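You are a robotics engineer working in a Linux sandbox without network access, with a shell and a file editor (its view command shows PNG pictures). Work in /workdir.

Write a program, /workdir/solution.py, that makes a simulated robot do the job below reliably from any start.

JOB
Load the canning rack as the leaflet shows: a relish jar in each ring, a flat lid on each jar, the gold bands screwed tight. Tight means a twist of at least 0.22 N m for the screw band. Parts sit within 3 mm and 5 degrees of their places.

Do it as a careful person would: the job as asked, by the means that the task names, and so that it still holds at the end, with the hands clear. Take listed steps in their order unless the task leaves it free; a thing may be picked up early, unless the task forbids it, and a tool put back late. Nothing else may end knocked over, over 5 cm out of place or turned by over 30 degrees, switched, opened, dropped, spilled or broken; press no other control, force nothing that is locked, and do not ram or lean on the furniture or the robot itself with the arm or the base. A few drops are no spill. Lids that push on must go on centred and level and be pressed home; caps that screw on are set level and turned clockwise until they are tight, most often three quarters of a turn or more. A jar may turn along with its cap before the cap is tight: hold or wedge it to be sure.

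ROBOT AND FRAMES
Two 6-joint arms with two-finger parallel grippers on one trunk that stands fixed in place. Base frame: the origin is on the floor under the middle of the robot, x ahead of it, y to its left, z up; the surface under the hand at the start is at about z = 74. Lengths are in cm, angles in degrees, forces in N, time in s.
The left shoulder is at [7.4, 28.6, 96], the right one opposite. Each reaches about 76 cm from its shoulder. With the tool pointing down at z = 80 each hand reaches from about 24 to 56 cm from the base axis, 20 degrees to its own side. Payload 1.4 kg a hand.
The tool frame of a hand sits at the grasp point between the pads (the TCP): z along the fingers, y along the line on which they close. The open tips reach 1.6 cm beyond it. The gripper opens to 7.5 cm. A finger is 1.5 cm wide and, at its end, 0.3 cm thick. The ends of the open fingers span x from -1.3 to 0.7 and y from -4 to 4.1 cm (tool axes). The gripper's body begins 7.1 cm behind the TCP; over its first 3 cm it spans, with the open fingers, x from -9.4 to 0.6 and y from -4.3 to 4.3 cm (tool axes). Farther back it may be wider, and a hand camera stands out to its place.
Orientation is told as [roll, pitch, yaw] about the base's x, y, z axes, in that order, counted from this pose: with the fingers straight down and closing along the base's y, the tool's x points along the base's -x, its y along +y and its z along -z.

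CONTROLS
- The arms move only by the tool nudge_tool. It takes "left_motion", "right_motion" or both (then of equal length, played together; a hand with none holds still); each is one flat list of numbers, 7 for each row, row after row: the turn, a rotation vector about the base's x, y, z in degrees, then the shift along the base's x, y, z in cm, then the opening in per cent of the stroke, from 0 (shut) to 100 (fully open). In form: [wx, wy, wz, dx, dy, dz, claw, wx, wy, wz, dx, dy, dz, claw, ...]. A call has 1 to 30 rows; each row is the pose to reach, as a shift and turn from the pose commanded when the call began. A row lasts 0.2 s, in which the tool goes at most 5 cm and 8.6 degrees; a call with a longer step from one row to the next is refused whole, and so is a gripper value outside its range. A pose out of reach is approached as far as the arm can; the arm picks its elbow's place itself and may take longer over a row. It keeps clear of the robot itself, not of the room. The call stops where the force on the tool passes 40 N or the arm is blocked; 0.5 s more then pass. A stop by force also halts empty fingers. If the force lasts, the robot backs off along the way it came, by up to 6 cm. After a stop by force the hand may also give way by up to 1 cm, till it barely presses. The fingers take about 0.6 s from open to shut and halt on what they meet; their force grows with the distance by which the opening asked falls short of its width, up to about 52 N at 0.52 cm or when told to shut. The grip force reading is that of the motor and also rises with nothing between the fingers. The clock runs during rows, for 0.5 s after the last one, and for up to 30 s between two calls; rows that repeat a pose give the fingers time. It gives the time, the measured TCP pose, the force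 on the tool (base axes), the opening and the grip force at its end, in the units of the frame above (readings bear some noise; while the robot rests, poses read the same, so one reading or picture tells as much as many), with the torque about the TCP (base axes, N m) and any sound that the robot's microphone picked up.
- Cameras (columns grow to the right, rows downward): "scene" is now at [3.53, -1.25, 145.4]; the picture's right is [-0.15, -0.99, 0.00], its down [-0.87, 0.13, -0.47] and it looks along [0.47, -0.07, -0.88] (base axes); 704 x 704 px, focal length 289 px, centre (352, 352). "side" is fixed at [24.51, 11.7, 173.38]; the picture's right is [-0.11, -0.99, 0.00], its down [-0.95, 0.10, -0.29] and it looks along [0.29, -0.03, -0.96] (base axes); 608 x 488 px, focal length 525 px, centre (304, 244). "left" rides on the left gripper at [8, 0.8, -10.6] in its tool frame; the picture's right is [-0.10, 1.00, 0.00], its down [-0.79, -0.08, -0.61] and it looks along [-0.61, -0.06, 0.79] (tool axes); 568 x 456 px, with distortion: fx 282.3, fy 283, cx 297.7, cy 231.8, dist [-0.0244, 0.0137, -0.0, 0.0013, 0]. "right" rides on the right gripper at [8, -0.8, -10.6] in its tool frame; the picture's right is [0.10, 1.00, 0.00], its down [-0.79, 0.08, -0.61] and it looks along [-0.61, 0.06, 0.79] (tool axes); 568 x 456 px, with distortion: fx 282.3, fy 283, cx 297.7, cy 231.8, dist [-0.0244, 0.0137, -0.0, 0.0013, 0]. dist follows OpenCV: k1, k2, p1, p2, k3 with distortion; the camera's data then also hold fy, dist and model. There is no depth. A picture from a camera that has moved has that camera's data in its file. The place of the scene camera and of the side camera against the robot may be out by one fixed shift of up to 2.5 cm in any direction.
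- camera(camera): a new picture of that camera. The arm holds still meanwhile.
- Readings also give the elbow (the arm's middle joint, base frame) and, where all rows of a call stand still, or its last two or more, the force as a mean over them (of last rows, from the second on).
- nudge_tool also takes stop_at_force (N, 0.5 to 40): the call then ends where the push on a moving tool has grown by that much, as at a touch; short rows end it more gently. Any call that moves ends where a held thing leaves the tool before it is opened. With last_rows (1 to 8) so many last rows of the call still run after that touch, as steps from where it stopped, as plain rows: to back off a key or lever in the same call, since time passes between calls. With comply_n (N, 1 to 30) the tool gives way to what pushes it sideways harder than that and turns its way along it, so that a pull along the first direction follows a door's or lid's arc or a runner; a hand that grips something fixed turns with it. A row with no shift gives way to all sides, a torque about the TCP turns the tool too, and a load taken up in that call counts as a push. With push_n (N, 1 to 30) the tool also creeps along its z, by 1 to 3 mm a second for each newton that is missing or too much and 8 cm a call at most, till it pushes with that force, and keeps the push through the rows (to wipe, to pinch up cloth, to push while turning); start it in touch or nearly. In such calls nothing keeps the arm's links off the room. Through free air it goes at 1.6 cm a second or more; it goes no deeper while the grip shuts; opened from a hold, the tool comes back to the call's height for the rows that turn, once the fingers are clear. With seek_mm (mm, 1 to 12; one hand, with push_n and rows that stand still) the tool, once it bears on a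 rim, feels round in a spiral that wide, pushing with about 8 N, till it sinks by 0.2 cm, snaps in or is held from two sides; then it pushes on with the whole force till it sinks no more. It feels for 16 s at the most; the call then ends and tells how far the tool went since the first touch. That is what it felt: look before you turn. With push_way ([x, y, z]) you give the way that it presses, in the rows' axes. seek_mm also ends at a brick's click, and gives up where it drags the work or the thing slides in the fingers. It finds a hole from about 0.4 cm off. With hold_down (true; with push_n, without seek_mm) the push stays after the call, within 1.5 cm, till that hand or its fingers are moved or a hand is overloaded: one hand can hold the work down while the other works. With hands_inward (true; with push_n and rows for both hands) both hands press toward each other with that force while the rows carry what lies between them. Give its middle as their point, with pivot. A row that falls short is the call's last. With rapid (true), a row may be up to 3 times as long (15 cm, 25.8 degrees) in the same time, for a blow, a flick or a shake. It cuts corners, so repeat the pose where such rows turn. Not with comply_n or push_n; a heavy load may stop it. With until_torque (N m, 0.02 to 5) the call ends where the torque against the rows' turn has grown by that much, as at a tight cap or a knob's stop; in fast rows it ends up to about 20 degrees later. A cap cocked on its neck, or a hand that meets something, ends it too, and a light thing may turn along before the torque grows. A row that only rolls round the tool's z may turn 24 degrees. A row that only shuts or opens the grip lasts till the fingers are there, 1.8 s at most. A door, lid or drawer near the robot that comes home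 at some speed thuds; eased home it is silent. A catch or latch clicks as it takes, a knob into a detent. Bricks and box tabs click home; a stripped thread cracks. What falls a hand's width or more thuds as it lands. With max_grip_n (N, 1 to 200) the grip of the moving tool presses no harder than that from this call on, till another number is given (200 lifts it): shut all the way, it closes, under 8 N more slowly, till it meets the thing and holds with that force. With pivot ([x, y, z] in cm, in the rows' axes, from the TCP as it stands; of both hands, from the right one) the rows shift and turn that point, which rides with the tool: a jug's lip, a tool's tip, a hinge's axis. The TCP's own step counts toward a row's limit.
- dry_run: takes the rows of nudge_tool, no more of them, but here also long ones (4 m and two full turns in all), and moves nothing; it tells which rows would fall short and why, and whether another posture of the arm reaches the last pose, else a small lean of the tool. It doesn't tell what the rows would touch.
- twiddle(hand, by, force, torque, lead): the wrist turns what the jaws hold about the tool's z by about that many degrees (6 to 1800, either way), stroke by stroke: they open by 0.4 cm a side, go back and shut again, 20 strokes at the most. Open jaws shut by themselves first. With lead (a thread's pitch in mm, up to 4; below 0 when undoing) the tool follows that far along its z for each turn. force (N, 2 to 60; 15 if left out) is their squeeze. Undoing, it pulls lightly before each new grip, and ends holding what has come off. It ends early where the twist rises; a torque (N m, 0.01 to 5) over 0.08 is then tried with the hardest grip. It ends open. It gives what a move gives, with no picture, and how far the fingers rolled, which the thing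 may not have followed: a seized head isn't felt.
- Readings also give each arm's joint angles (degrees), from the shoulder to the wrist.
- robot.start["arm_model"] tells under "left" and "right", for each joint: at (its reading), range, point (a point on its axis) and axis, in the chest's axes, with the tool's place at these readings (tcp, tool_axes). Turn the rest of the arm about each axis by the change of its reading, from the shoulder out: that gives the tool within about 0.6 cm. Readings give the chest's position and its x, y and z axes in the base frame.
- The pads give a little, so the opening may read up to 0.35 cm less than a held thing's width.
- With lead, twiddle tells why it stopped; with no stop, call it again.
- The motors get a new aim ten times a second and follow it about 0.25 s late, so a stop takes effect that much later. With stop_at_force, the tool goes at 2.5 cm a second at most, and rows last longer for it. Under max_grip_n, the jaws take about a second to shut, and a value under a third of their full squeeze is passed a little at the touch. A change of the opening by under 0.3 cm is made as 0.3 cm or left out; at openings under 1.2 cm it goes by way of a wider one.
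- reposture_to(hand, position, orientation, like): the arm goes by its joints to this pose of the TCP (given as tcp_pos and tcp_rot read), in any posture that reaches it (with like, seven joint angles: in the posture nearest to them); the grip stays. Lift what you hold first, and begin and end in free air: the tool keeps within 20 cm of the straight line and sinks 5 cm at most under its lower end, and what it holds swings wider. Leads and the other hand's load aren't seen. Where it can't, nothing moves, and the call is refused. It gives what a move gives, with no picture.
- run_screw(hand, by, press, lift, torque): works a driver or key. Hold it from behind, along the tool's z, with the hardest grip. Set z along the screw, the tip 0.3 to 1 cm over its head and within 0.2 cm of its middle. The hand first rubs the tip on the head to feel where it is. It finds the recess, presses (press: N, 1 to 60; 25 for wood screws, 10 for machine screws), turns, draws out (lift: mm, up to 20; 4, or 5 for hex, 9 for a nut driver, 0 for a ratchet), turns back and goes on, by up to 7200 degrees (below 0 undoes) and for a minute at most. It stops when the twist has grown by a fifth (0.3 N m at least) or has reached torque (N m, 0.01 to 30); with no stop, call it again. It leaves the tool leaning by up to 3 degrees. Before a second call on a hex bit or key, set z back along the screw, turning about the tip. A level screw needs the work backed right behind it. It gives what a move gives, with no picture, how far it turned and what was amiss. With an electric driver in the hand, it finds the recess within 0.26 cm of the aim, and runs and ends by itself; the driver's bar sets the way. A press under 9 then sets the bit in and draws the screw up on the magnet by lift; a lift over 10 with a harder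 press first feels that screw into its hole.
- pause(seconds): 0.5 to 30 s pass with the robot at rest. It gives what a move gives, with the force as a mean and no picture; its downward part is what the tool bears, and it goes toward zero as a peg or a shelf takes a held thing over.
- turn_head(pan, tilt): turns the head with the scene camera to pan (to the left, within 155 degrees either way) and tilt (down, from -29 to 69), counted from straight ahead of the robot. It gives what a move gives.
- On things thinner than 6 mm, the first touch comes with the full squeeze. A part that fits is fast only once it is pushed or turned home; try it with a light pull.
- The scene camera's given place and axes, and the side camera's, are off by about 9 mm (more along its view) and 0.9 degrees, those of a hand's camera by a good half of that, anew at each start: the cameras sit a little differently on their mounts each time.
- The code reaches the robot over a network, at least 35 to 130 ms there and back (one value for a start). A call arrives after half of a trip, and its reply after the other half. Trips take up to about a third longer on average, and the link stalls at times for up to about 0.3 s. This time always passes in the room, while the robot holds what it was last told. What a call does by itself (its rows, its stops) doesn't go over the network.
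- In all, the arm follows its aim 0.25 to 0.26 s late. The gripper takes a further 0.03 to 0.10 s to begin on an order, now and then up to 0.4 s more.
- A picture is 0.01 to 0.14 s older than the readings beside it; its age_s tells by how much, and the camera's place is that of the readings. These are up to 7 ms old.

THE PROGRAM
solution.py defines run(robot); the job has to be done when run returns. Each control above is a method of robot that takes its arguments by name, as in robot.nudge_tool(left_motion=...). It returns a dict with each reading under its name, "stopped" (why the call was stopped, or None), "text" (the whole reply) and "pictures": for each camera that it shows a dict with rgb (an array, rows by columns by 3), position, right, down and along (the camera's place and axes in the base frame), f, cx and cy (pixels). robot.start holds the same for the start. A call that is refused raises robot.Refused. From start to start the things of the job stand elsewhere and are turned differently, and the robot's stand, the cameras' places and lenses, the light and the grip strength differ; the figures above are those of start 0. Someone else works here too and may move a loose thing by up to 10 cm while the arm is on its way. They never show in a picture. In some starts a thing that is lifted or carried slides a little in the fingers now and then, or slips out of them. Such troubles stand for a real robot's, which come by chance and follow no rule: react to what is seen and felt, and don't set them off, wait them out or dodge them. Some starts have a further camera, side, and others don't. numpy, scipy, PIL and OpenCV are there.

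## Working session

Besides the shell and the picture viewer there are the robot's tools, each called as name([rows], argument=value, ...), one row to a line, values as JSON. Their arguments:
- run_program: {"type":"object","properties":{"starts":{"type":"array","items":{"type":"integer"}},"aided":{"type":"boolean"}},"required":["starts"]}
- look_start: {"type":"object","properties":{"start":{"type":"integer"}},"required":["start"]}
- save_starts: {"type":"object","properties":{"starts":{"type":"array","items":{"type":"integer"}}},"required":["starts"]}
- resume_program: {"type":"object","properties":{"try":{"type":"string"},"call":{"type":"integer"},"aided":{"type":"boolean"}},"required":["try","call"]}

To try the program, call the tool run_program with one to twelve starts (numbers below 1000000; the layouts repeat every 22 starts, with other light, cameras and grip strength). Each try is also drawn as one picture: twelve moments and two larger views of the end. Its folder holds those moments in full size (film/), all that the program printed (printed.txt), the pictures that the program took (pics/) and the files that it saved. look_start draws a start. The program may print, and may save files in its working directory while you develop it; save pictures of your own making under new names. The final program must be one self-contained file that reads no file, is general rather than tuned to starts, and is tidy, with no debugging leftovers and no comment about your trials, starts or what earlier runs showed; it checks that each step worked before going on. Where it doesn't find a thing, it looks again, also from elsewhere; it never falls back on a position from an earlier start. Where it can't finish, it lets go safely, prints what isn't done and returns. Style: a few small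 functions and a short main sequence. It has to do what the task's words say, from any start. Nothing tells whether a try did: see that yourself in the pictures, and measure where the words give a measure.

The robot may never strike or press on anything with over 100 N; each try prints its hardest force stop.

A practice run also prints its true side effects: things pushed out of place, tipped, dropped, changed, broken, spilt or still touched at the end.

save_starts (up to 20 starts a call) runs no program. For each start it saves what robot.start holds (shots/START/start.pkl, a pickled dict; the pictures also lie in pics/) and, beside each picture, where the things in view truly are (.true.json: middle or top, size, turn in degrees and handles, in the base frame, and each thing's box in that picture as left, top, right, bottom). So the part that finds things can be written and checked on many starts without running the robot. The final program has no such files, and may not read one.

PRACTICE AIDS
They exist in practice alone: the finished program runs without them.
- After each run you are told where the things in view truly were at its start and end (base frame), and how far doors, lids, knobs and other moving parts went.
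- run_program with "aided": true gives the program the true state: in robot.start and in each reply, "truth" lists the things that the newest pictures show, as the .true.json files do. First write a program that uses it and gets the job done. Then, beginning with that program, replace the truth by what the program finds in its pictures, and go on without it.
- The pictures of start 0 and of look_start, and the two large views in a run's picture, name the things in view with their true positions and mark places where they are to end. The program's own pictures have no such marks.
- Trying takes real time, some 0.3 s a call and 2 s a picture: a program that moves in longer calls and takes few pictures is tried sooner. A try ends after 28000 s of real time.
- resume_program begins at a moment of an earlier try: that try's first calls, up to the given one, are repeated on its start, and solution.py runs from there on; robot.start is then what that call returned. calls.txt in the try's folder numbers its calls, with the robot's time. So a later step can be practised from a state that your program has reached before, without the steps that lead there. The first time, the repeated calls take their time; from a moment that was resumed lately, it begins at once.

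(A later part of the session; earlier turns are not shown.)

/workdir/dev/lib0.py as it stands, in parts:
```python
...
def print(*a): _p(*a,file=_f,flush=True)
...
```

```bash
cd /workdir && ls . src dev runs && cat src/a_core.py
```

```text
.:
dev
out.txt
pics
runs
shots
solution.py
src
start0
view

dev:
cal.pkl
cal.py
cams1.pkl
carve.py
dbg.py
e1.py
e10.py
e11.py
e2.py
e3.py
e4.py
e5.py
e6.py
e7.py
e8.py
e9.py
kin0.py
lay.py
lib0.py
mont.py
plan_view.py
show.py
t1.py
t2.py
t3.py
t4.py
t5.py
vis0.py

runs:
003_start3
004_start1
005_start1
006_start1
006_start12
006_start13
006_start9
007_start1
008_start1
009_start1
010_start1
011_start1
012_start1
013_start1
014_start1

src:
a_core.py
import copy

import cv2
import numpy as np
from scipy.optimize import least_squares
from scipy.spatial import cKDTree
from scipy.spatial.transform import Rotation

TABLE = 74.0
PLATE = TABLE + 0.8
DOT_PITCH = 1.4
UP = np.array([0.0, 0.0, 1.0])
DOWN = np.diag([-1.0, 1.0, -1.0])
SIDE = {"left": 1, "right": -1}
MOUNT = {"left": ([8.0, 0.79, -10.68], [-28.46, -31.38, 91.76]),
         "right": ([8.0, -0.79, -10.68], [-30.58, -27.72, 81.09])}
APEX = np.array([0.55, 3.9, 1.55])
ERROR_SCALE = np.array([1.5, 2.5, 2.5, 2.5, 2.5, 2.5, 3, 3, 3, 0.8, 0.8, 0.6, 0.6, 0.6, 0.6, 0.6, 0.6])


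def rot(vector):
    return Rotation.from_rotvec(vector, degrees=True).as_matrix()


def rotvec(matrix):
    return Rotation.from_matrix(matrix).as_rotvec(degrees=True)


def spin(angle):
    return rot(np.multiply.outer(angle, UP))


def aim(heading, pitch):
    """Tool axes with the jaws closing level and the fingers leaning by pitch toward heading."""
    return spin(heading) @ rot([0, -pitch, 0]) @ DOWN


def wrap(angle, period=360):
    return (angle + period / 2) % period - period / 2


def forward(side, joints, error=np.zeros(17)):
    """Tool poses for rows of joint angles; error holds joint offsets, sag, base lean and base shift."""
    a = np.atleast_2d(joints)
    lean = np.radians(np.cumsum(a[:, 1:4], axis=1) - [0, 13.76, 0])
    levers = np.cumsum((np.sin(lean) * [0.46, 0.44, 0.42])[:, ::-1], axis=1)[:, ::-1]
    a = a + error[:6] + np.pad((levers - [0.7, 0.5, 0.1]) * error[6:9], ((0, 0), (1, 2)))
    axes = rot([error[9], error[10], 0])
    point = np.array([6, 30 * side, 96]) + error[11:14]
    x, y, z = np.eye(3)
    links = ((z, 0, [2, 0, 0]), (y, 0, [0, 0, 26.4]), (y, 90, [24.5, 0, 6]), (y, 90, [0, 0, -7.4]),
             (x, 0, [0, 0, 0]), (z, 0, [-4.4, 0, -16.63]))
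    for angle, (axis, zero, link) in zip(a.T, links):
        axes = axes @ rot(np.outer(angle - zero, axis))
        point = point + axes @ link
    return point, axes @ DOWN


def inverse(side, point, axes):
    """Joint angles for tool poses, and how far (cm) the arm is from being fully stretched."""
    wrist = point + axes @ [-4.4, 0, -16.63] - [6, 30 * side, 96]
    swing = np.degrees(np.arctan2(wrist[..., 1], wrist[..., 0]))
    lean, tip, roll = Rotation.from_matrix(spin(-swing) @ axes @ DOWN).as_euler("YXZ").T
    x = np.hypot(wrist[..., 0], wrist[..., 1]) - 2 + 7.4 * np.sin(lean)
    z = wrist[..., 2] + 7.4 * np.cos(lean)
    bend = np.arccos(np.clip((x * x + z * z - 26.4 ** 2 - 25.224 ** 2) / (2 * 26.4 * 25.224), -1, 1))
    shoulder = np.degrees(np.arctan2(x, z) - np.arctan2(25.224 * np.sin(bend), 26.4 + 25.224 * np.cos(bend)))
    elbow = np.degrees(bend) + 13.76
    joints = [swing, shoulder, elbow, np.degrees(lean) + 180 - shoulder - elbow, np.degrees(tip), np.degrees(roll)]
    return np.stack(joints, axis=-1), 51.624 - np.hypot(x, z)


class View:
    """A picture and the pose of its camera."""

    def __init__(self, picture):
        self.rgb = picture["rgb"].astype(np.float32)
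        self.point = np.array(picture["position"], float)
        self.axes = Rotation.from_matrix(np.array([picture[k] for k in ("right", "down", "along")]).T).as_matrix()
        self.lens = np.array([[picture["f"], 0, picture["cx"]], [0, picture.get("fy", picture["f"]), picture["cy"]],
                              [0, 0, 1.0]])
        self.dist = np.array(picture.get("dist", np.zeros(5)), float)

    def project(self, points):
        local = (points - self.point) @ self.axes
        xy = local[..., :2] / np.maximum(local[..., 2:], 1e-3)
        r2 = np.minimum((xy ** 2).sum(-1, keepdims=True), 4)
        k1, k2, _, p2, _ = self.dist
        xy = xy * (1 + k1 * r2 + k2 * r2 ** 2 + 2 * p2 * xy[..., :1]) + r2 * [p2, 0]
        return xy * np.diag(self.lens)[:2] + self.lens[:2, 2]

    def rays(self, pixels):
        xy = cv2.undistortPoints(np.reshape(pixels, (-1, 1, 2)).astype(float), self.lens, self.dist)[:, 0]
        return np.c_[xy, np.ones(len(xy))] @ self.axes.T

    def on_level(self, pixels, z):
        rays = self.rays(pixels)
        return self.point + rays * (z - self.point[2]) / np.minimum(rays[:, 2:], -1e-3)

    def sample(self, image, points):
        """Image values where the points appear; NaN outside the picture."""
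        uv = np.clip(self.project(points), -9, 9999).astype(np.float32).reshape(-1, points.shape[-2], 2)
        values = cv2.remap(image, uv[..., 0], uv[..., 1], cv2.INTER_LINEAR, borderValue=(np.nan,) * 3)
        return values.reshape(points.shape[:-1] + image.shape[2:])


def circle(count):
    angle = np.linspace(0, 2 * np.pi, count, endpoint=False)
    return np.c_[np.cos(angle), np.sin(angle), np.zeros(count)]


def largest_blob(mask):
    _, labels, stats, _ = cv2.connectedComponentsWithStats(mask.astype(np.uint8))
    return np.nonzero(labels == 1 + np.argmax(stats[1:, 4]))


def finger_apexes(red):
    """Pixels of the two open fingertips, dark against a bright background."""
    red = cv2.GaussianBlur(red, (0, 0), 0.7)
    apexes = []
    for left, lean in ((170, 0.35), (320, -0.45)):
        area = red[150:300, left:left + 120]
        level = 0.65 * np.percentile(area[-30:], 20) + 0.35 * np.median(area[:50])
        v, u = largest_blob(cv2.morphologyEx((area < level).astype(np.uint8), cv2.MORPH_OPEN, np.ones((3, 3))))
        top = np.argmin(v - lean * u)
        u, v = u[top] + left, v[top] + 150
        zoom = cv2.resize(red[v - 8:v + 9, u - 8:u + 9], None, fx=8, fy=8, interpolation=cv2.INTER_CUBIC)
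        b, a = largest_blob(zoom < np.percentile(zoom, [8, 60]).mean())
        end = b - lean * a < (b - lean * a).min() + 16
        apexes.append([u - 8.5 + (a[end].mean() + 0.5) / 8, v - 8.5 + (b[end].mean() + 0.5) / 8])
    return np.array(apexes)


def dark_dots(view):
    grey = cv2.GaussianBlur(view.rgb.mean(2), (0, 0), 0.6)
    paper = cv2.morphologyEx(grey, cv2.MORPH_CLOSE, cv2.getStructuringElement(cv2.MORPH_ELLIPSE, (17, 17)))
    _, _, stats, centres = cv2.connectedComponentsWithStats((grey < 0.55 * paper).astype(np.uint8))
    width, height, area = stats[:, 2:].T
    round_ = (area > 0.45 * width * height) & (np.maximum(width, height) < 2.8 * np.minimum(width, height))
    return centres[(area >= 4) & (area < 260) & round_]


def index_dots(flat):
    """Whole lattice indices of the plate's dots, grown outward from a regular patch."""
    gaps, near = cKDTree(flat).query(flat, 5)
    pitch = np.median(gaps[:, 1:3])
    steps = (flat[near[:, 1:]] - flat[:, None]) @ [1, 1j]
    regular = abs(abs(steps) / pitch - 1) < 0.15
    turn = np.angle((steps[regular] ** 4).sum()) / 4
    seeds = flat[regular.all(1)]
    if not len(seeds) or not 0.7 < pitch / DOT_PITCH < 1.4:
        return None
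    seed = seeds[np.argmin(np.linalg.norm(seeds - seeds.mean(0), axis=1))]
    index = (flat - seed) @ spin(np.degrees(turn))[:2, :2] / pitch
    for radius, slack in ((2.3, 0.25), (3.5, 0.25), (5, 0.2), (7, 0.2), (10, 0.15), (20, 0.13), (20, 0.13)):
        whole = np.round(index)
        keep = (np.linalg.norm(index - whole, axis=1) < slack) & (np.linalg.norm(whole, axis=1) < radius)
        warp = cv2.findHomography(flat[keep], whole[keep])[0] if keep.sum() > 5 else None
        if warp is None:
            return None
        index = cv2.perspectiveTransform(flat[None], warp)[0]
    return whole, keep, seed, np.degrees(turn)


def fit_camera(view, points, pixels):
    point, axes = view.point, view.axes

    def misses(change):
        view.point, view.axes = point + change[:3], rot(change[3:]) @ axes
        return (view.project(points) - pixels).ravel()

    return np.median(abs(misses(least_squares(misses, np.zeros(6), loss="soft_l1", f_scale=0.5).x)))


def sight_rack(view, centre, yaw):
    """The camera's pose in the frame of the rack, from the dots and the rim of its plate, or None."""
    pixels = dark_dots(view)
    flat = view.on_level(pixels, PLATE)[:, :2]
    near = np.linalg.norm(flat - centre[:2], axis=1) < 16
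    lattice = index_dots(flat[near]) if near.sum() > 25 else None
    if lattice is None or lattice[1].sum() < 25:
        return None
    whole, keep, seed, turn = lattice
    frame = spin(yaw + wrap(turn - yaw, 90))
    dots = np.c_[whole[keep] * DOT_PITCH, np.zeros(keep.sum())] @ spin(turn).T @ frame
    local = copy.copy(view)
    local.point, local.axes = (view.point - [*seed, PLATE]) @ frame, frame.T @ view.axes
    fit_camera(local, dots, pixels[near][keep])
    red, blue = view.rgb[..., 0], view.rgb[..., 2]
    warmth = np.where(red > 60, (red - blue) / (red + blue + 20), np.nan)
    middles = (np.mgrid[-7:8, -7:8, 0:1].reshape(3, -1).T + np.round(dots.mean(0) / DOT_PITCH)) * DOT_PITCH
    inner, outer = (local.sample(warmth, middles[:, None] + circle(90) * radius) for radius in (10.5, 11.3))
    stray = (np.linalg.norm(dots - middles[:, None], axis=2) > 11).sum(1)
    middle = middles[np.argmax(np.nansum(np.clip(outer - inner, -0.2, 0.2), axis=1) - 0.2 * stray)]
    local.point = local.point - middle
    inside = np.linalg.norm(dots - middle, axis=1) < 10
    if inside.sum() < 20 or fit_camera(local, (dots - middle)[inside], pixels[near][keep][inside]) > 0.6:
        return None
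    return local.point, local.axes


class Arm:
    """One arm, addressed in true poses: its readings are corrected by a model fitted to its camera's views."""

    def __init__(self, robot, name):
        self.robot, self.name, self.side = robot, name, SIDE[name]
        self.error = np.zeros(17)
        self.mount = np.array(MOUNT[name][0])
        self.claw = 100
        self.take(robot.start)
        self.sent = self.read
        self.goal = self.pose

    def take(self, reply):
        self.reply = reply
        axes = Rotation.from_euler("xyz", reply[self.name + "_tcp_rot"], degrees=True).as_matrix() @ DOWN
        self.read = np.array(reply[self.name + "_tcp_pos"]), axes
        self.width = reply[self.name + "_grip_width"]
        self.force = np.array(reply[self.name + "_wrist_force"])
        self.moment = np.array(reply[self.name + "_moment"])

    @property
    def pose(self):
        return self.to_true(*self.read)

    def to_true(self, point, axes):
        joints, _ = inverse(self.side, point, axes)
        (plain,), (plain_axes,) = forward(self.side, joints)
        (true,), (true_axes,) = forward(self.side, joints, self.error)
        return true + point - plain, true_axes @ plain_axes.T @ axes

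    def to_read(self, point, axes):
        read, read_axes = point, axes
        for _ in range(4):
            true, true_axes = self.to_true(read, read_axes)
            read, read_axes = read + point - true, axes @ true_axes.T @ read_axes
        return read, read_axes

    def look(self):
        view = View(self.robot.camera(camera=self.name)["pictures"][self.name])
        axes = view.axes @ rot(MOUNT[self.name][1]).T
        view.read = view.point - axes @ MOUNT[self.name][0], axes
        return self.locate(view)

    def locate(self, view):
        view.tool = point, axes = self.to_true(*view.read)
        view.point = point + axes @ self.mount
        view.axes = axes @ rot(self.error[14:]) @ rot(MOUNT[self.name][1])
        return view

    def find_mount(self, views):
        """Places the camera on the hand from where the open fingertips appear."""
        view = views[0]
        rays = view.rays(finger_apexes(np.max([v.rgb[..., 0] for v in views], axis=0))) @ view.tool[1]
        rays /= np.linalg.norm(rays[:, ::2], axis=1, keepdims=True)
        self.mount = APEX * [1, 0, 1] - rays.mean(0) * 2 * APEX[1] / (rays[1, 1] - rays[0, 1])

    def send(self, poses, **options):
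        """Plays read poses as rows; returns whether they all ran."""
        point, axes = self.sent
        rows = [[*rotvec(a @ axes.T), *(p - point), self.claw] for p, a in poses]
        self.take(self.robot.nudge_tool(**{self.name + "_motion": np.ravel(rows).tolist()}, **options))
        done = not self.reply["stopped"] and "out of reach" not in self.reply["text"]
        self.sent = poses[-1] if done else self.read
        return done

    def move(self, point=None, axes=None, claw=None, speed=12, rate=35, rest=0, **options):
        """A straight, eased move at about speed cm/s and rate degrees/s."""
        start, start_axes = self.goal
        self.goal = point, axes = start if point is None else np.array(point), start_axes if axes is None else axes
        self.claw = self.claw if claw is None else claw
        target, target_axes = self.to_read(point, axes)
        start, start_axes = self.sent
        turn = rotvec(target_axes @ start_axes.T)
        count = int(max(np.linalg.norm(target - start) / speed, np.linalg.norm(turn) / rate) / 0.2 * 1.2) + 1
        shares = np.interp(np.arange(1, count + 1) / count, [0, 0.2, 0.8, 1], [0, 0.14, 0.86, 1])
        poses = [(start + s * (target - start), rot(s * turn) @ start_axes) for s in [*shares] + [1] * rest]
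        for first in range(0, len(poses), 30):
            if not self.send(poses[first:first + 30], **options):
                self.goal = self.pose
                return False
        return True

    def settle(self, within=0.06, tries=4):
        """Takes out what friction and load leave between the goal and the readings."""
        target, target_axes = self.to_read(*self.goal)
        for _ in range(tries):
            miss, turn = target - self.read[0], rotvec(target_axes @ self.read[1].T)
            if np.linalg.norm(miss) < within and np.linalg.norm(turn) < 10 * within:
                break
            self.send([(self.sent[0] + miss * 0.8, rot(turn * 0.8) @ self.sent[1])] * 2)
```

```bash
cd /workdir && cat dev/dbg.py && cat dev/e11.py && cat dev/e10.py
```

```text
import pickle, traceback
np.set_printoptions(precision=2,suppress=True,linewidth=200)
_f=open('out.txt','w');LOG=[]
def log(*a): print(*a,file=_f,flush=True)
def state(a,tag=''):
    p,R=a.pose;g,G=a.goal
    log(f"{tag} t={a.reply['time_s']} {a.name[0]} p{p} e{p-g} r{rotvec(R@G.T).round(1)} f{a.force} m{a.moment} w{a.width}",a.reply['stopped'] or '',*[l for l in a.reply['text'].split('\n') if not l.startswith(('left_','right_','time_s','chest','head')) and 'joints allow' not in l])
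def keep(view,tag,**kw):
    LOG.append(dict(tag=tag,view=view,**kw))
def dump():
    traceback.print_exc(file=_f)
    for l in LOG:
        if 'view' in l and not isinstance(l['view'],dict):
            l['view']=dict(l['view'].__dict__);l['view']['rgb']=l['view']['rgb'].astype(np.uint8)
    pickle.dump(LOG,open('log.pkl','wb'))
def things(r,name): return [t for t in r['truth'] if t['name']==name]
def nearest(r,name,p):
    T=things(r,name)
    return min(T,key=lambda t:np.linalg.norm(np.array(t['centre'])-p)) if T else None
def calibrate_fixed(arm,obs,c,yaw):
    J=np.array([inverse(arm.side,*v.read)[0] for v,_ in obs]);P=np.array([o[0] for _,o in obs]);A=np.array([o[1] for _,o in obs])
    def f(x):
        e=x*ERROR_SCALE;p,R=forward(arm.side,J,e)
        pc=p+R@arm.mount;Rc=R@rot(e[14:])@rot(MOUNT[arm.name][1])
        F=Rc@A.transpose(0,2,1);o=pc-np.einsum('nij,nj->ni',F,P)
        return np.r_[((o-c)/.08).ravel(),((rotvec(F)-[0,0,yaw])/.15).ravel(),x]
    r=least_squares(f,np.zeros(17));arm.error=r.x*ERROR_SCALE;arm.goal=arm.to_true(*arm.sent)
    log(arm.name,arm.error,'res',np.sqrt((r.fun[:-17]**2).mean()),arm.mount)
def aided_cal(arm,c,yaw):
    az=np.degrees(np.arctan2(c[1]-30*arm.side,c[0]-6));obs=[];vs=[]
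    for dh,pitch,back,z in((0,10,5,94),(50,8,5,88),(-50,8,5,88),(0,28,10,88),(0,0,3,85)):
        r=np.hypot(c[1]-30*arm.side,c[0]-6);p=c-spin(az+dh)@[back,0,0]-spin(az)@[max(0,r-46),0,0];p[2]=z
        arm.move(p,aim(az+dh,pitch),speed=18,rest=2);v=arm.look();vs.append(v)
        o=sight_rack(v,c,yaw)
        if o is not None:obs.append((v,o))
    for k in range(2):
        arm.find_mount([arm.locate(v) for v in vs]);calibrate_fixed(arm,obs,c,yaw)
def truth_of(a,name,p,tag=''):
    r=a.robot.camera(camera=a.name);t=nearest(r,name,p)
    v=View(r['pictures'][a.name]);axes=v.axes@rot(MOUNT[a.name][1]).T;v.read=v.point-axes@MOUNT[a.name][0],axes
    keep(a.locate(v),tag,truth=r['truth'])
    j=nearest(r,'relish jar',p);k=nearest(r,'canning rack',p)
    log('   ',tag,name,t['centre'],t['yaw'],t['tilt'],'| jar',j['centre'],j['yaw'],j['tilt'],'| rack',k['centre'],k['yaw'])
    return np.array(t['centre']),np.array(j['centre'])
def jac(side,q):
    p,R=forward(side,q);P,A=forward(side,q+np.eye(6)*.01)
    return np.c_[(P-p)/100/np.radians(.01),rotvec(A@R[0].T)/.01].T
K=np.array([80,80,80,10,10,10.])
def loaded(a,p,R,F):
    p,R=a.to_read(p,R);q,_=inverse(a.side,p,R)
    P,A=forward(a.side,q+np.degrees(jac(a.side,q).T@np.r_[0,0,-F,0,0,0]/K))
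    return P[0],A[0]
def raw(a,tag):
    q0,_=inverse(a.side,*a.sent);q,_=inverse(a.side,*a.read)
    log('      dq',q-q0,'tau',jac(a.side,q).T@np.r_[a.force,a.moment],'grip',a.reply['left_grasp_force'])
    LOG.append(dict(tag=tag,sent=a.sent,reply={k:v for k,v in a.reply.items() if k not in('truth','pictures')}))

def run(robot):
    try:
        a=Arm(robot,'left');b=Arm(robot,'right')
        for x,st in zip((a,b),pickle.load(open('/workdir/runs/014_start1/st.pkl','rb'))):x.error,x.mount,x.sent,x.goal,j=st;x.claw=0
        b.move(claw=100,rest=2);b.move(b.goal[0]+[0,-2,3]);b.move(b.goal[0]+[0,-12,10]);b.move([26,-40,100],aim(0,10))
        a.move(claw=100,rest=2);a.move(a.goal[0]+UP*6)
        c,j=truth_of(a,'screw band',j+UP*82,'up');j=j-UP*3.9
        R=aim(-60,25);g=j+UP*4.6-R@[-.2,0,.5]
        a.move(g+UP*7,R);a.move(g,speed=5);a.settle();a.move(claw=0,rest=5,max_grip_n=200);state(a,'shut');truth_of(a,'screw band',j+UP*8,'shut')
        for d in circle(8):
            a.move(g+d*.45,rest=2);state(a,'round');truth_of(a,'screw band',j+UP*8,'round')
        for k in range(1,5):
            a.move(g+np.array([-2.2,-.5,0])*k,speed=3,rest=1);state(a,'pull');truth_of(a,'screw band',j+UP*8,'pull')
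        a.move(a.goal[0]+[.5,.1,0],rest=2);state(a,'back');truth_of(a,'screw band',j+UP*8,'back')
        a.move(claw=100,rest=2);a.move(a.goal[0]+UP*10);truth_of(a,'screw band',j+UP*8,'end')
    finally: dump()
def truth_of(a,name,p,tag=''):
    r=a.robot.camera(camera=a.name);t=nearest(r,name,p)
    v=View(r['pictures'][a.name]);axes=v.axes@rot(MOUNT[a.name][1]).T;v.read=v.point-axes@MOUNT[a.name][0],axes
    keep(a.locate(v),tag,truth=r['truth'])
    j=nearest(r,'relish jar',p);k=nearest(r,'canning rack',p)
    log('   ',tag,name,t['centre'],t['yaw'],t['tilt'],'| jar',j['centre'],j['yaw'],j['tilt'],'| rack',k['centre'],k['yaw'])
    return np.array(t['centre']),np.array(j['centre'])
def jac(side,q):
    p,R=forward(side,q);P,A=forward(side,q+np.eye(6)*.01)
    return np.c_[(P-p)/100/np.radians(.01),rotvec(A@R[0].T)/.01].T
K=np.array([80,80,80,10,10,10.])
def loaded(a,p,R,F):
    p,R=a.to_read(p,R);q,_=inverse(a.side,p,R)
    P,A=forward(a.side,q+np.degrees(jac(a.side,q).T@np.r_[0,0,-F,0,0,0]/K))
    return P[0],A[0]
def raw(a,tag):
    q0,_=inverse(a.side,*a.sent);q,_=inverse(a.side,*a.read)
    log('      dq',q-q0,'tau',jac(a.side,q).T@np.r_[a.force,a.moment],'grip',a.reply['left_grasp_force'])
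    LOG.append(dict(tag=tag,sent=a.sent,reply={k:v for k,v in a.reply.items() if k not in('truth','pictures')}))

def run(robot):
    try:
        a=Arm(robot,'left');a.error,a.mount,a.sent,a.goal,j=pickle.load(open('/workdir/runs/011_start1/st.pkl','rb'));a.claw=0
        b=Arm(robot,'right')
        a.move(claw=100,rest=2);a.move(a.goal[0]+UP*10)
        c=np.array([38.5,12.9,PLATE]);yaw=-2
        def cal(arm):
            az=az_of(arm,c);obs=[];vs=[];r=np.hypot(c[1]-30*arm.side,c[0]-6)
            for dh,pitch,back,z in((0,10,5,95),(50,20,5,91),(-50,20,5,91),(-55*arm.side,50,3,94),(0,35,5,91)):
                p=c-spin(az+dh)@[back,0,0]-spin(az)@[max(0,r-46),0,0];p[2]=z
                arm.move(p,aim(az+dh,pitch),speed=18,rest=2);v=arm.look();vs.append(v);keep(v,'cal')
                o=sight_rack(v,c,yaw);log('seen',o is not None)
                if o is not None:obs.append((v,o))
            for k in range(2):
                arm.find_mount([arm.locate(v) for v in vs]);calibrate_fixed(arm,obs,c,yaw)
        cal(a);a.move([33,28,95],aim(-90,50));cal(b)
        j=np.array([33.45,8.1,0])
        Rb=aim(90,58);gb=j+[0,-.2,78.9]-Rb@[0,0,1.2]
        b.move(gb+[0,-6,10],Rb,claw=92);b.move(gb+[0,-3,1.5],rest=1);b.settle();truth_of(b,'screw band',j,'b near');b.move(gb,speed=4);b.settle();state(b,'at');truth_of(b,'screw band',j,'b at')
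        b.move(claw=0,rest=5,max_grip_n=30);state(b,'shut');truth_of(b,'screw band',j,'b shut')
        Ra=aim(-82,50);ga=j+UP*82.3-Ra@[0,0,1.2]
        a.move(ga+[0,4,4],Ra,claw=92);a.settle();truth_of(a,'screw band',j,'a near');a.move(ga,speed=4);a.settle();state(a,'at');truth_of(a,'screw band',j,'a at')
        keep(View(robot.camera(camera='scene')['pictures']['scene']),'scene');keep(View(robot.camera(camera='side')['pictures']['side']),'side')
        a.move(claw=0,rest=5,max_grip_n=200);state(a,'shut');truth_of(a,'screw band',j,'a shut')
        for k in range(8):
            g,G=a.goal;Z=spin(-3)
            a.move(j+Z@(g-j),Z@G,rest=4);state(a,'turn');b.take(a.reply);state(b,'hold');truth_of(a,'screw band',j,'turn')
        pickle.dump([(x.error,x.mount,x.sent,x.goal,j) for x in (a,b)],open('st.pkl','wb'))
    finally: dump()
def az_of(a,p): return np.degrees(np.arctan2(p[1]-30*a.side,p[0]-6))
```

resume_program(try="014_start1", call=339, aided=true)

```text
start 1: the program ran to its end; ended at 437 s after 44 calls; force stops 0; side effects: none; picture: runs/015_start1/film.png
truly, at the start (base frame, cm): canning rack middle [39.0, 12.0, 76.6], turned -88.0 degrees; relish jar middle [42.5, 43.0, 77.9], turned 112.0 degrees; flat lid middle [25.9, -9.6, 76.4], turned -101.0 degrees; relish jar middle [54.9, 44.2, 77.9], turned -173.0 degrees; flat lid middle [24.3, -18.1, 76.4], turned -101.0 degrees; relish jar middle [32.6, 30.0, 77.9], turned 137.0 degrees; flat lid middle [34.1, -11.1, 76.4], turned -101.0 degrees; relish jar middle [53.8, 31.5, 77.9], turned 34.0 degrees; flat lid middle [32.5, -19.6, 76.4], turned -101.0 degrees; screw band middle [43.0, -9.0, 74.7], turned -90.0 degrees; screw band middle [46.6, -17.3, 74.7], turned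 -85.0 degrees; screw band middle [54.9, -6.8, 74.7], turned 86.0 degrees; screw band middle [63.6, -14.1, 74.7], turned 141.0 degrees; peg board middle [29.2, -14.6, 75.1], turned -101.0 degrees; white pizza box lid flap middle [37.5, -31.9, 74.1], turned to 0.0 degrees (shut 90.0, open 0.0); white pizza box left lid wing middle [27.4, -42.2, 74.1], turned to 0.0 degrees (shut 90.0, open 0.0)
truly, at the end (base frame, cm): canning rack middle [31.6, 10.5, 76.6], turned -101.0 degrees; relish jar middle [42.5, 43.0, 77.9], turned 112.0 degrees; flat lid middle [25.9, -9.6, 76.4], turned -101.0 degrees; relish jar middle [54.9, 44.2, 77.9], turned -173.0 degrees; flat lid middle [24.3, -18.1, 76.4], turned -101.0 degrees; relish jar middle [25.8, 6.6, 78.7], turned 119.0 degrees; flat lid middle [25.8, 6.6, 82.6], turned -57.0 degrees; relish jar middle [53.8, 31.5, 77.9], turned 34.0 degrees; flat lid middle [32.5, -19.6, 76.4], turned -101.0 degrees; screw band middle [25.8, 6.6, 82.2], turned -103.0 degrees; screw band middle [46.6, -17.3, 74.7], turned -85.0 degrees; screw band middle [54.9, -6.8, 74.7], turned 86.0 degrees; screw band middle [63.6, -14.1, 74.7], turned 141.0 degrees; white pizza box left lid wing middle [27.4, -42.2, 74.1], turned to 0.0 degrees (shut 90.0, open 0.0); peg board middle [29.2, -14.6, 75.1], turned -101.0 degrees; white pizza box lid middle [37.5, -42.5, 74.1], turned to 0.0 degrees (shut 90.0, open 0.0)
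truly, parts that move: white pizza box lid flap turns from 90 (shut) to 0 (open) degrees: 0 at the start, 0 to 0 on the way, 0 at the end; white pizza box left lid wing turns from 90 (shut) to 0 (open) degrees: 0 at the start, 0 to 0 on the way, 0 at the end; white pizza box lid turns from 90 (shut) to 0 (open) degrees: 0 at the start, 0 to 0 on the way, 0 at the end
```

View /workdir/start0/pics/000_scene.png

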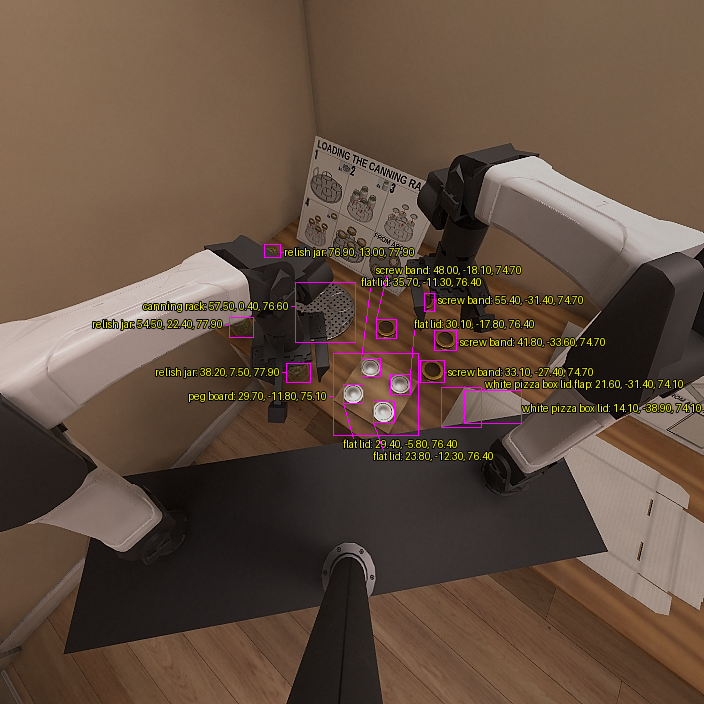

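```bash
cd /workdir && cat runs/015_start1/out.txt | cut -c1-230; cat dev/lay.py; cat dev/show.py; cat dev/plan_view.py; ls shots/0 shots/0/pics; python -c "
import json;print(json.load(open('shots/0/pics/000_scene.true.json')))" | cut -c1-1500
```

```text
    up screw band [33.6, 8.2, 82.2] -104.0 0 | jar [33.6, 8.2, 78.7] 118.0 0 | rack [38.5, 12.8, 76.6] -92.0
shut t=412.9 l p[33.31  8.48 79.73] e[-0.09 -0.06 -0.04] r[ 0.   0.1 -0.1] f[-0.7  1.2  0.3] m[-0.14 -0.02 -0.04] w5.82 
    shut screw band [33.5, 8.2, 82.2] -104.0 0 | jar [33.5, 8.2, 78.7] 119.0 0 | rack [38.5, 12.8, 76.6] -92.0
round t=414.3 l p[33.44  8.56 79.73] e[-0.42  0.02 -0.04] r[ 0.3  0.3 -0.1] f[-1.6  0.7 -0.2] m[-0.06 -0.04  0.02] w5.82 
    round screw band [33.6, 8.2, 82.2] -104.0 0 | jar [33.6, 8.2, 78.7] 118.0 0 | rack [38.5, 12.8, 76.6] -92.0
round t=415.8 l p[33.47  8.61 79.72] e[-0.25 -0.25 -0.05] r[ 0.3  0.3 -0.3] f[1.1 0.1 0.1] m[-0.03  0.    0.  ] w5.82 
    round screw band [33.6, 8.2, 82.2] -105.0 0 | jar [33.6, 8.2, 78.7] 118.0 0 | rack [38.5, 12.8, 76.6] -92.0
round t=417.2 l p[33.38  8.66 79.71] e[-0.03 -0.33 -0.06] r[ 0.1 -0.  -0.2] f[ 1.3  0.3 -0.6] m[-0.06  0.03 -0.02] w5.82 
    round screw band [33.5, 8.2, 82.2] -104.0 0 | jar [33.5, 8.3, 78.7] 118.0 0 | rack [38.5, 12.8, 76.6] -92.0
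round t=418.6 l p[33.12  8.65 79.73] e[ 0.04 -0.21 -0.04] r[ 0.   0.1 -0.2] f[ 2.8 -0.6  0.4] m[-0.06  0.05 -0.04] w5.82 
    round screw band [33.3, 8.3, 82.2] -104.0 0 | jar [33.3, 8.3, 78.7] 119.0 0 | rack [38.5, 12.8, 76.6] -92.0
round t=420.0 l p[33.05  8.55 79.73] e[ 0.1   0.01 -0.04] r[ 0.2 -0.   0.1] f[ 1.7 -0.5  0.4] m[-0.04  0.03 -0.05] w5.82 
    round screw band [33.3, 8.3, 82.2] -104.0 0 | jar [33.3, 8.3, 78.7] 119.0 0 | rack [38.5, 12.8, 76.6] -92.0
round t=421.4 l p[33.01  8.41 79.75] e[-0.08  0.19 -0.02] r[ 0.4 -0.1 -0. ] f[0.  1.5 0.6] m[-0.1  -0.03 -0.04] w5.82 
    round screw band [33.3, 8.1, 82.2] -104.0 0 | jar [33.3, 8.2, 78.7] 119.0 0 | rack [38.5, 12.8, 76.6] -92.0
round t=422.8 l p[33.11  8.36 79.75] e[-0.29  0.27 -0.02] r[ 0.6  0.4 -0.1] f[-1.5  0.9 -0.3] m[-0.03 -0.01  0.  ] w5.82 
    round screw band [33.4, 8.1, 82.2] -104.0 1 | jar [33.3, 8.1, 78.7] 119.0 1 | rack [38.5, 12.8, 76.6] -92.0
round t=424.2 l p[33.3   8.37 79.76] e[-0.42  0.15 -0.01] r[0.6 0.4 0. ] f[-1.6  0.4  0. ] m[-0.02 -0.02  0.  ] w5.82 
    round screw band [33.5, 8.0, 82.2] -104.0 1 | jar [33.4, 8.0, 78.7] 119.0 1 | rack [38.5, 12.8, 76.6] -92.0
pull t=426.1 l p[32.24  8.18 79.81] e[1.04 0.14 0.04] r[ 0.6 -2.1  0.5] f[ 4.4 -0.8 -0.2] m[0.   0.03 0.02] w5.82 
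    pull screw band [32.5, 7.9, 82.3] -103.0 3 | jar [32.6, 7.9, 78.8] 119.0 3 | rack [37.9, 12.7, 76.6] -93.0
pull t=428.1 l p[29.72  7.7  79.79] e[0.71 0.16 0.02] r[ 0.9 -1.4  0.2] f[4.4 0.  0. ] m[ 0.03  0.08 -0.03] w5.82 
    pull screw band [30.0, 7.4, 82.3] -104.0 2 | jar [30.1, 7.4, 78.8] 119.0 2 | rack [35.6, 11.8, 76.6] -96.0
pull t=430.1 l p[27.5   7.21 79.78] e[0.7  0.17 0.01] r[ 0.8 -1.4  0.3] f[3.5 0.3 0. ] m[-0.01  0.06 -0.03] w5.82 
    pull screw band [27.7, 6.9, 82.3] -104.0 2 | jar [27.8, 6.9, 78.8] 119.0 2 | rack [33.6, 11.1, 76.6] -98.0
pull t=432.1 l p[25.39  6.79 79.81] e[0.79 0.25 0.04] r[ 0.9 -1.9  0.6] f[ 3.4  0.9 -0.4] m[0.02 0.02 0.  ] w5.82 
    pull screw band [25.6, 6.5, 82.3] -103.0 2 | jar [25.8, 6.5, 78.8] 119.0 2 | rack [31.7, 10.5, 76.6] -101.0
back t=433.5 l p[25.45  6.84 79.79] e[0.34 0.2  0.02] r[ 0.9 -1.6  0.5] f[-0.3  0.5  0.5] m[ 0.02 -0.07  0.01] w5.82 
    back screw band [25.6, 6.5, 82.3] -104.0 2 | jar [25.7, 6.5, 78.8] 119.0 2 | rack [31.6, 10.5, 76.6] -101.0
    end screw band [25.8, 6.6, 82.2] -103.0 0 | jar [25.8, 6.6, 78.7] 119.0 0 | rack [31.6, 10.5, 76.6] -101.0
NoneType: None
import pickle, json, glob, numpy as np
def truth(s):
    T=[]
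    for f in glob.glob(f'/workdir/shots/{s}/pics/*.true.json'):
        for t in json.load(open(f))['things']:
            if not any(u['name']==t['name'] and np.allclose(u['centre'],t['centre'],atol=.3) for u in T): T.append(t)
    return T
if __name__=='__main__':
  for s in range(24):
    st=pickle.load(open(f'/workdir/shots/{s}/start.pkl','rb'))
    T=truth(s)
    print('==',s,list(st['pictures']),st['left_tcp_pos'],st['right_tcp_pos'],st['head pan, tilt'], st['pictures']['scene']['position'])
    for n in sorted(set(t['name'] for t in T)):
        L=[t for t in T if t['name']==n]
        print('  ',n,L[0].get('size'),[t['centre'] for t in L],L[0].get('yaw'))
import sys,pickle,cv2,numpy as np
sys.path.insert(0,'/workdir/dev');from mont import mont
def show(run,idx,cols=4,crop=(170,60,450,330),k=1.4):
    L=[l for l in pickle.load(open(f'/workdir/runs/{run}/log.pkl','rb')) if 'view' in l]
    ims=[]
    for i in idx:
        l=L[i];im=l['view']['rgb'][...,::-1]
        if crop: im=im[crop[1]:crop[3],crop[0]:crop[2]]
        im=cv2.resize(im,None,fx=k,fy=k,interpolation=cv2.INTER_CUBIC if k>1 else cv2.INTER_AREA);cv2.putText(im,f"{i} {l['tag']}",(5,18),0,.6,(0,255,255),2);ims.append(im)
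    mont(ims,'/workdir/view/a.png',cols)
if __name__=='__main__':
    if len(sys.argv)==2: print([(i,l['tag']) for i,l in enumerate(l for l in pickle.load(open(f'/workdir/runs/{sys.argv[1]}/log.pkl','rb')) if 'view' in l)])
    elif sys.argv[2]=='full': show(sys.argv[1],[int(x) for x in sys.argv[3:]],3,None,.9)
    else: show(sys.argv[1],[int(x) for x in sys.argv[2:]])
import sys,pickle,cv2,numpy as np
sys.path.insert(0,'dev');from mont import mont;from lay import truth
exec(open('src/a_core.py').read())
k=4.2
def px(p): return (int((65-p[1])*k),int((100-p[0])*k))
ims=[]
for s in range(22):
    st=pickle.load(open(f'shots/{s}/start.pkl','rb'));T=truth(s)+[t for t in (truth(s+22) if s<18 else [])]
    G=np.zeros((int(90*k),int(115*k),3));G[...,0]=100-np.arange(G.shape[0])[:,None]/k;G[...,1]=65-np.arange(G.shape[1])[None]/k;G[...,2]=74
    v=View(st['pictures']['scene']);im=np.nan_to_num(v.sample(v.rgb,G))[...,::-1].astype(np.uint8).copy()
    D={}
    U=[]
    for t in T:
        if not any(u['name']==t['name'] and np.allclose(u['centre'],t['centre'],atol=1) for u in U):U.append(t)
    for t in U:
        c=t['centre'];n=t['name']
        col={'relish jar':(0,255,0),'flat lid':(255,255,0),'screw band':(0,255,255),'canning rack':(0,0,255)}.get(n)
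        if col:
            cv2.circle(im,px(c),int(t['size'][1]/2*k),col,1)
            D.setdefault(n,[]).append(round(min(np.hypot(c[0]-6,c[1]-30),np.hypot(c[0]-6,c[1]+30)),1))
        if n=='canning rack':
            h=spin(t['yaw'])@[11.4,0,0];cv2.line(im,px(c+h),px(c-h),col);ry=t['yaw']
        if n in('peg board','canning leaflet'):
            P=[px(c+spin(t['yaw'])@[a*t['size'][0]/2,b*t['size'][1]/2,0]) for a,b in((1,1),(1,-1),(-1,-1),(-1,1))];cv2.polylines(im,[np.array(P)],True,(255,0,255))
    for y in(30,-30):cv2.circle(im,px((6,y)),int(62*k),(255,128,0),1)
    cv2.putText(im,str(s),(5,20),0,.7,(255,255,255),2);ims.append(im)
    print(s,ry,'jars',sorted(D['relish jar']),'bands',sorted(D['screw band']),'lids',sorted(D['flat lid']))
mont(ims[:12],'view/a.png',4);mont(ims[12:],'view/b.png',4)
shots/0:
pics
start.pkl

shots/0/pics:
000_left.json
000_left.png
000_left.true.json
000_right.json
000_right.png
000_right.true.json
000_scene.json
000_scene.png
000_scene.true.json
000_side.json
000_side.png
000_side.true.json
{'time_s': 0.0, 'things': [{'name': 'canning rack', 'centre': [57.5, 0.4, 76.6], 'size': [23.0, 21.9, 5.3], 'yaw': -138.0, 'tilt': 0, 'foot_top_z': [74.0, 79.3], 'box': [295, 282, 355, 342]}, {'name': 'relish jar', 'centre': [54.5, 22.4, 77.9], 'size': [5.9, 5.9, 7.8], 'yaw': 130.0, 'tilt': 0, 'foot_top_z': [74.0, 81.8], 'box': [229, 317, 253, 337]}, {'name': 'flat lid', 'centre': [29.4, -5.8, 76.4], 'size': [5.1, 5.1, 0.3], 'yaw': -131.0, 'tilt': 0, 'foot_top_z': [76.2, 76.5], 'box': [343, 384, 363, 403]}, {'name': 'relish jar', 'centre': [65.8, 25.9, 77.9], 'size': [5.9, 5.9, 7.8], 'yaw': 83.0, 'tilt': 0, 'foot_top_z': [74.0, 81.8]}, {'name': 'flat lid', 'centre': [23.8, -12.3, 76.4], 'size': [5.1, 5.1, 0.3], 'yaw': -131.0, 'tilt': 0, 'foot_top_z':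 [76.2, 76.5], 'box': [373, 401, 394, 422]}, {'name': 'relish jar', 'centre': [38.2, 7.5, 77.9], 'size': [5.9, 5.9, 7.8], 'yaw': -98.0, 'tilt': 0, 'foot_top_z': [74.0, 81.8], 'box': [286, 363, 310, 382]}, {'name': 'flat lid', 'centre': [35.7, -11.3, 76.4], 'size': [5.1, 5.1, 0.3], 'yaw': -131.0, 'tilt': 0, 'foot_top_z': [76.2, 76.5], 'box': [361, 358, 380, 376]}, {'name': 'relish jar', 'centre': [76.9, 13.0, 77.9], 'size': [5.9, 5.9, 7.8], 'yaw': -154.0, 'tilt': 0, 'foot_top_z': [74.0, 81.8], 'box': [264, 244, 280, 257]}, {'name': 'flat lid', 'centre': [30.1, -17.8, 76.4], 'size': [5.1, 5.1, 0.3], 'yaw': -131.0, 'tilt': 0, 'foot_top_z': [76.2, 76.5], 'box': [390, 374, 410, 394]}, {'name': 'screw band', 'centre': [48.0, -18.1, 74.7
```

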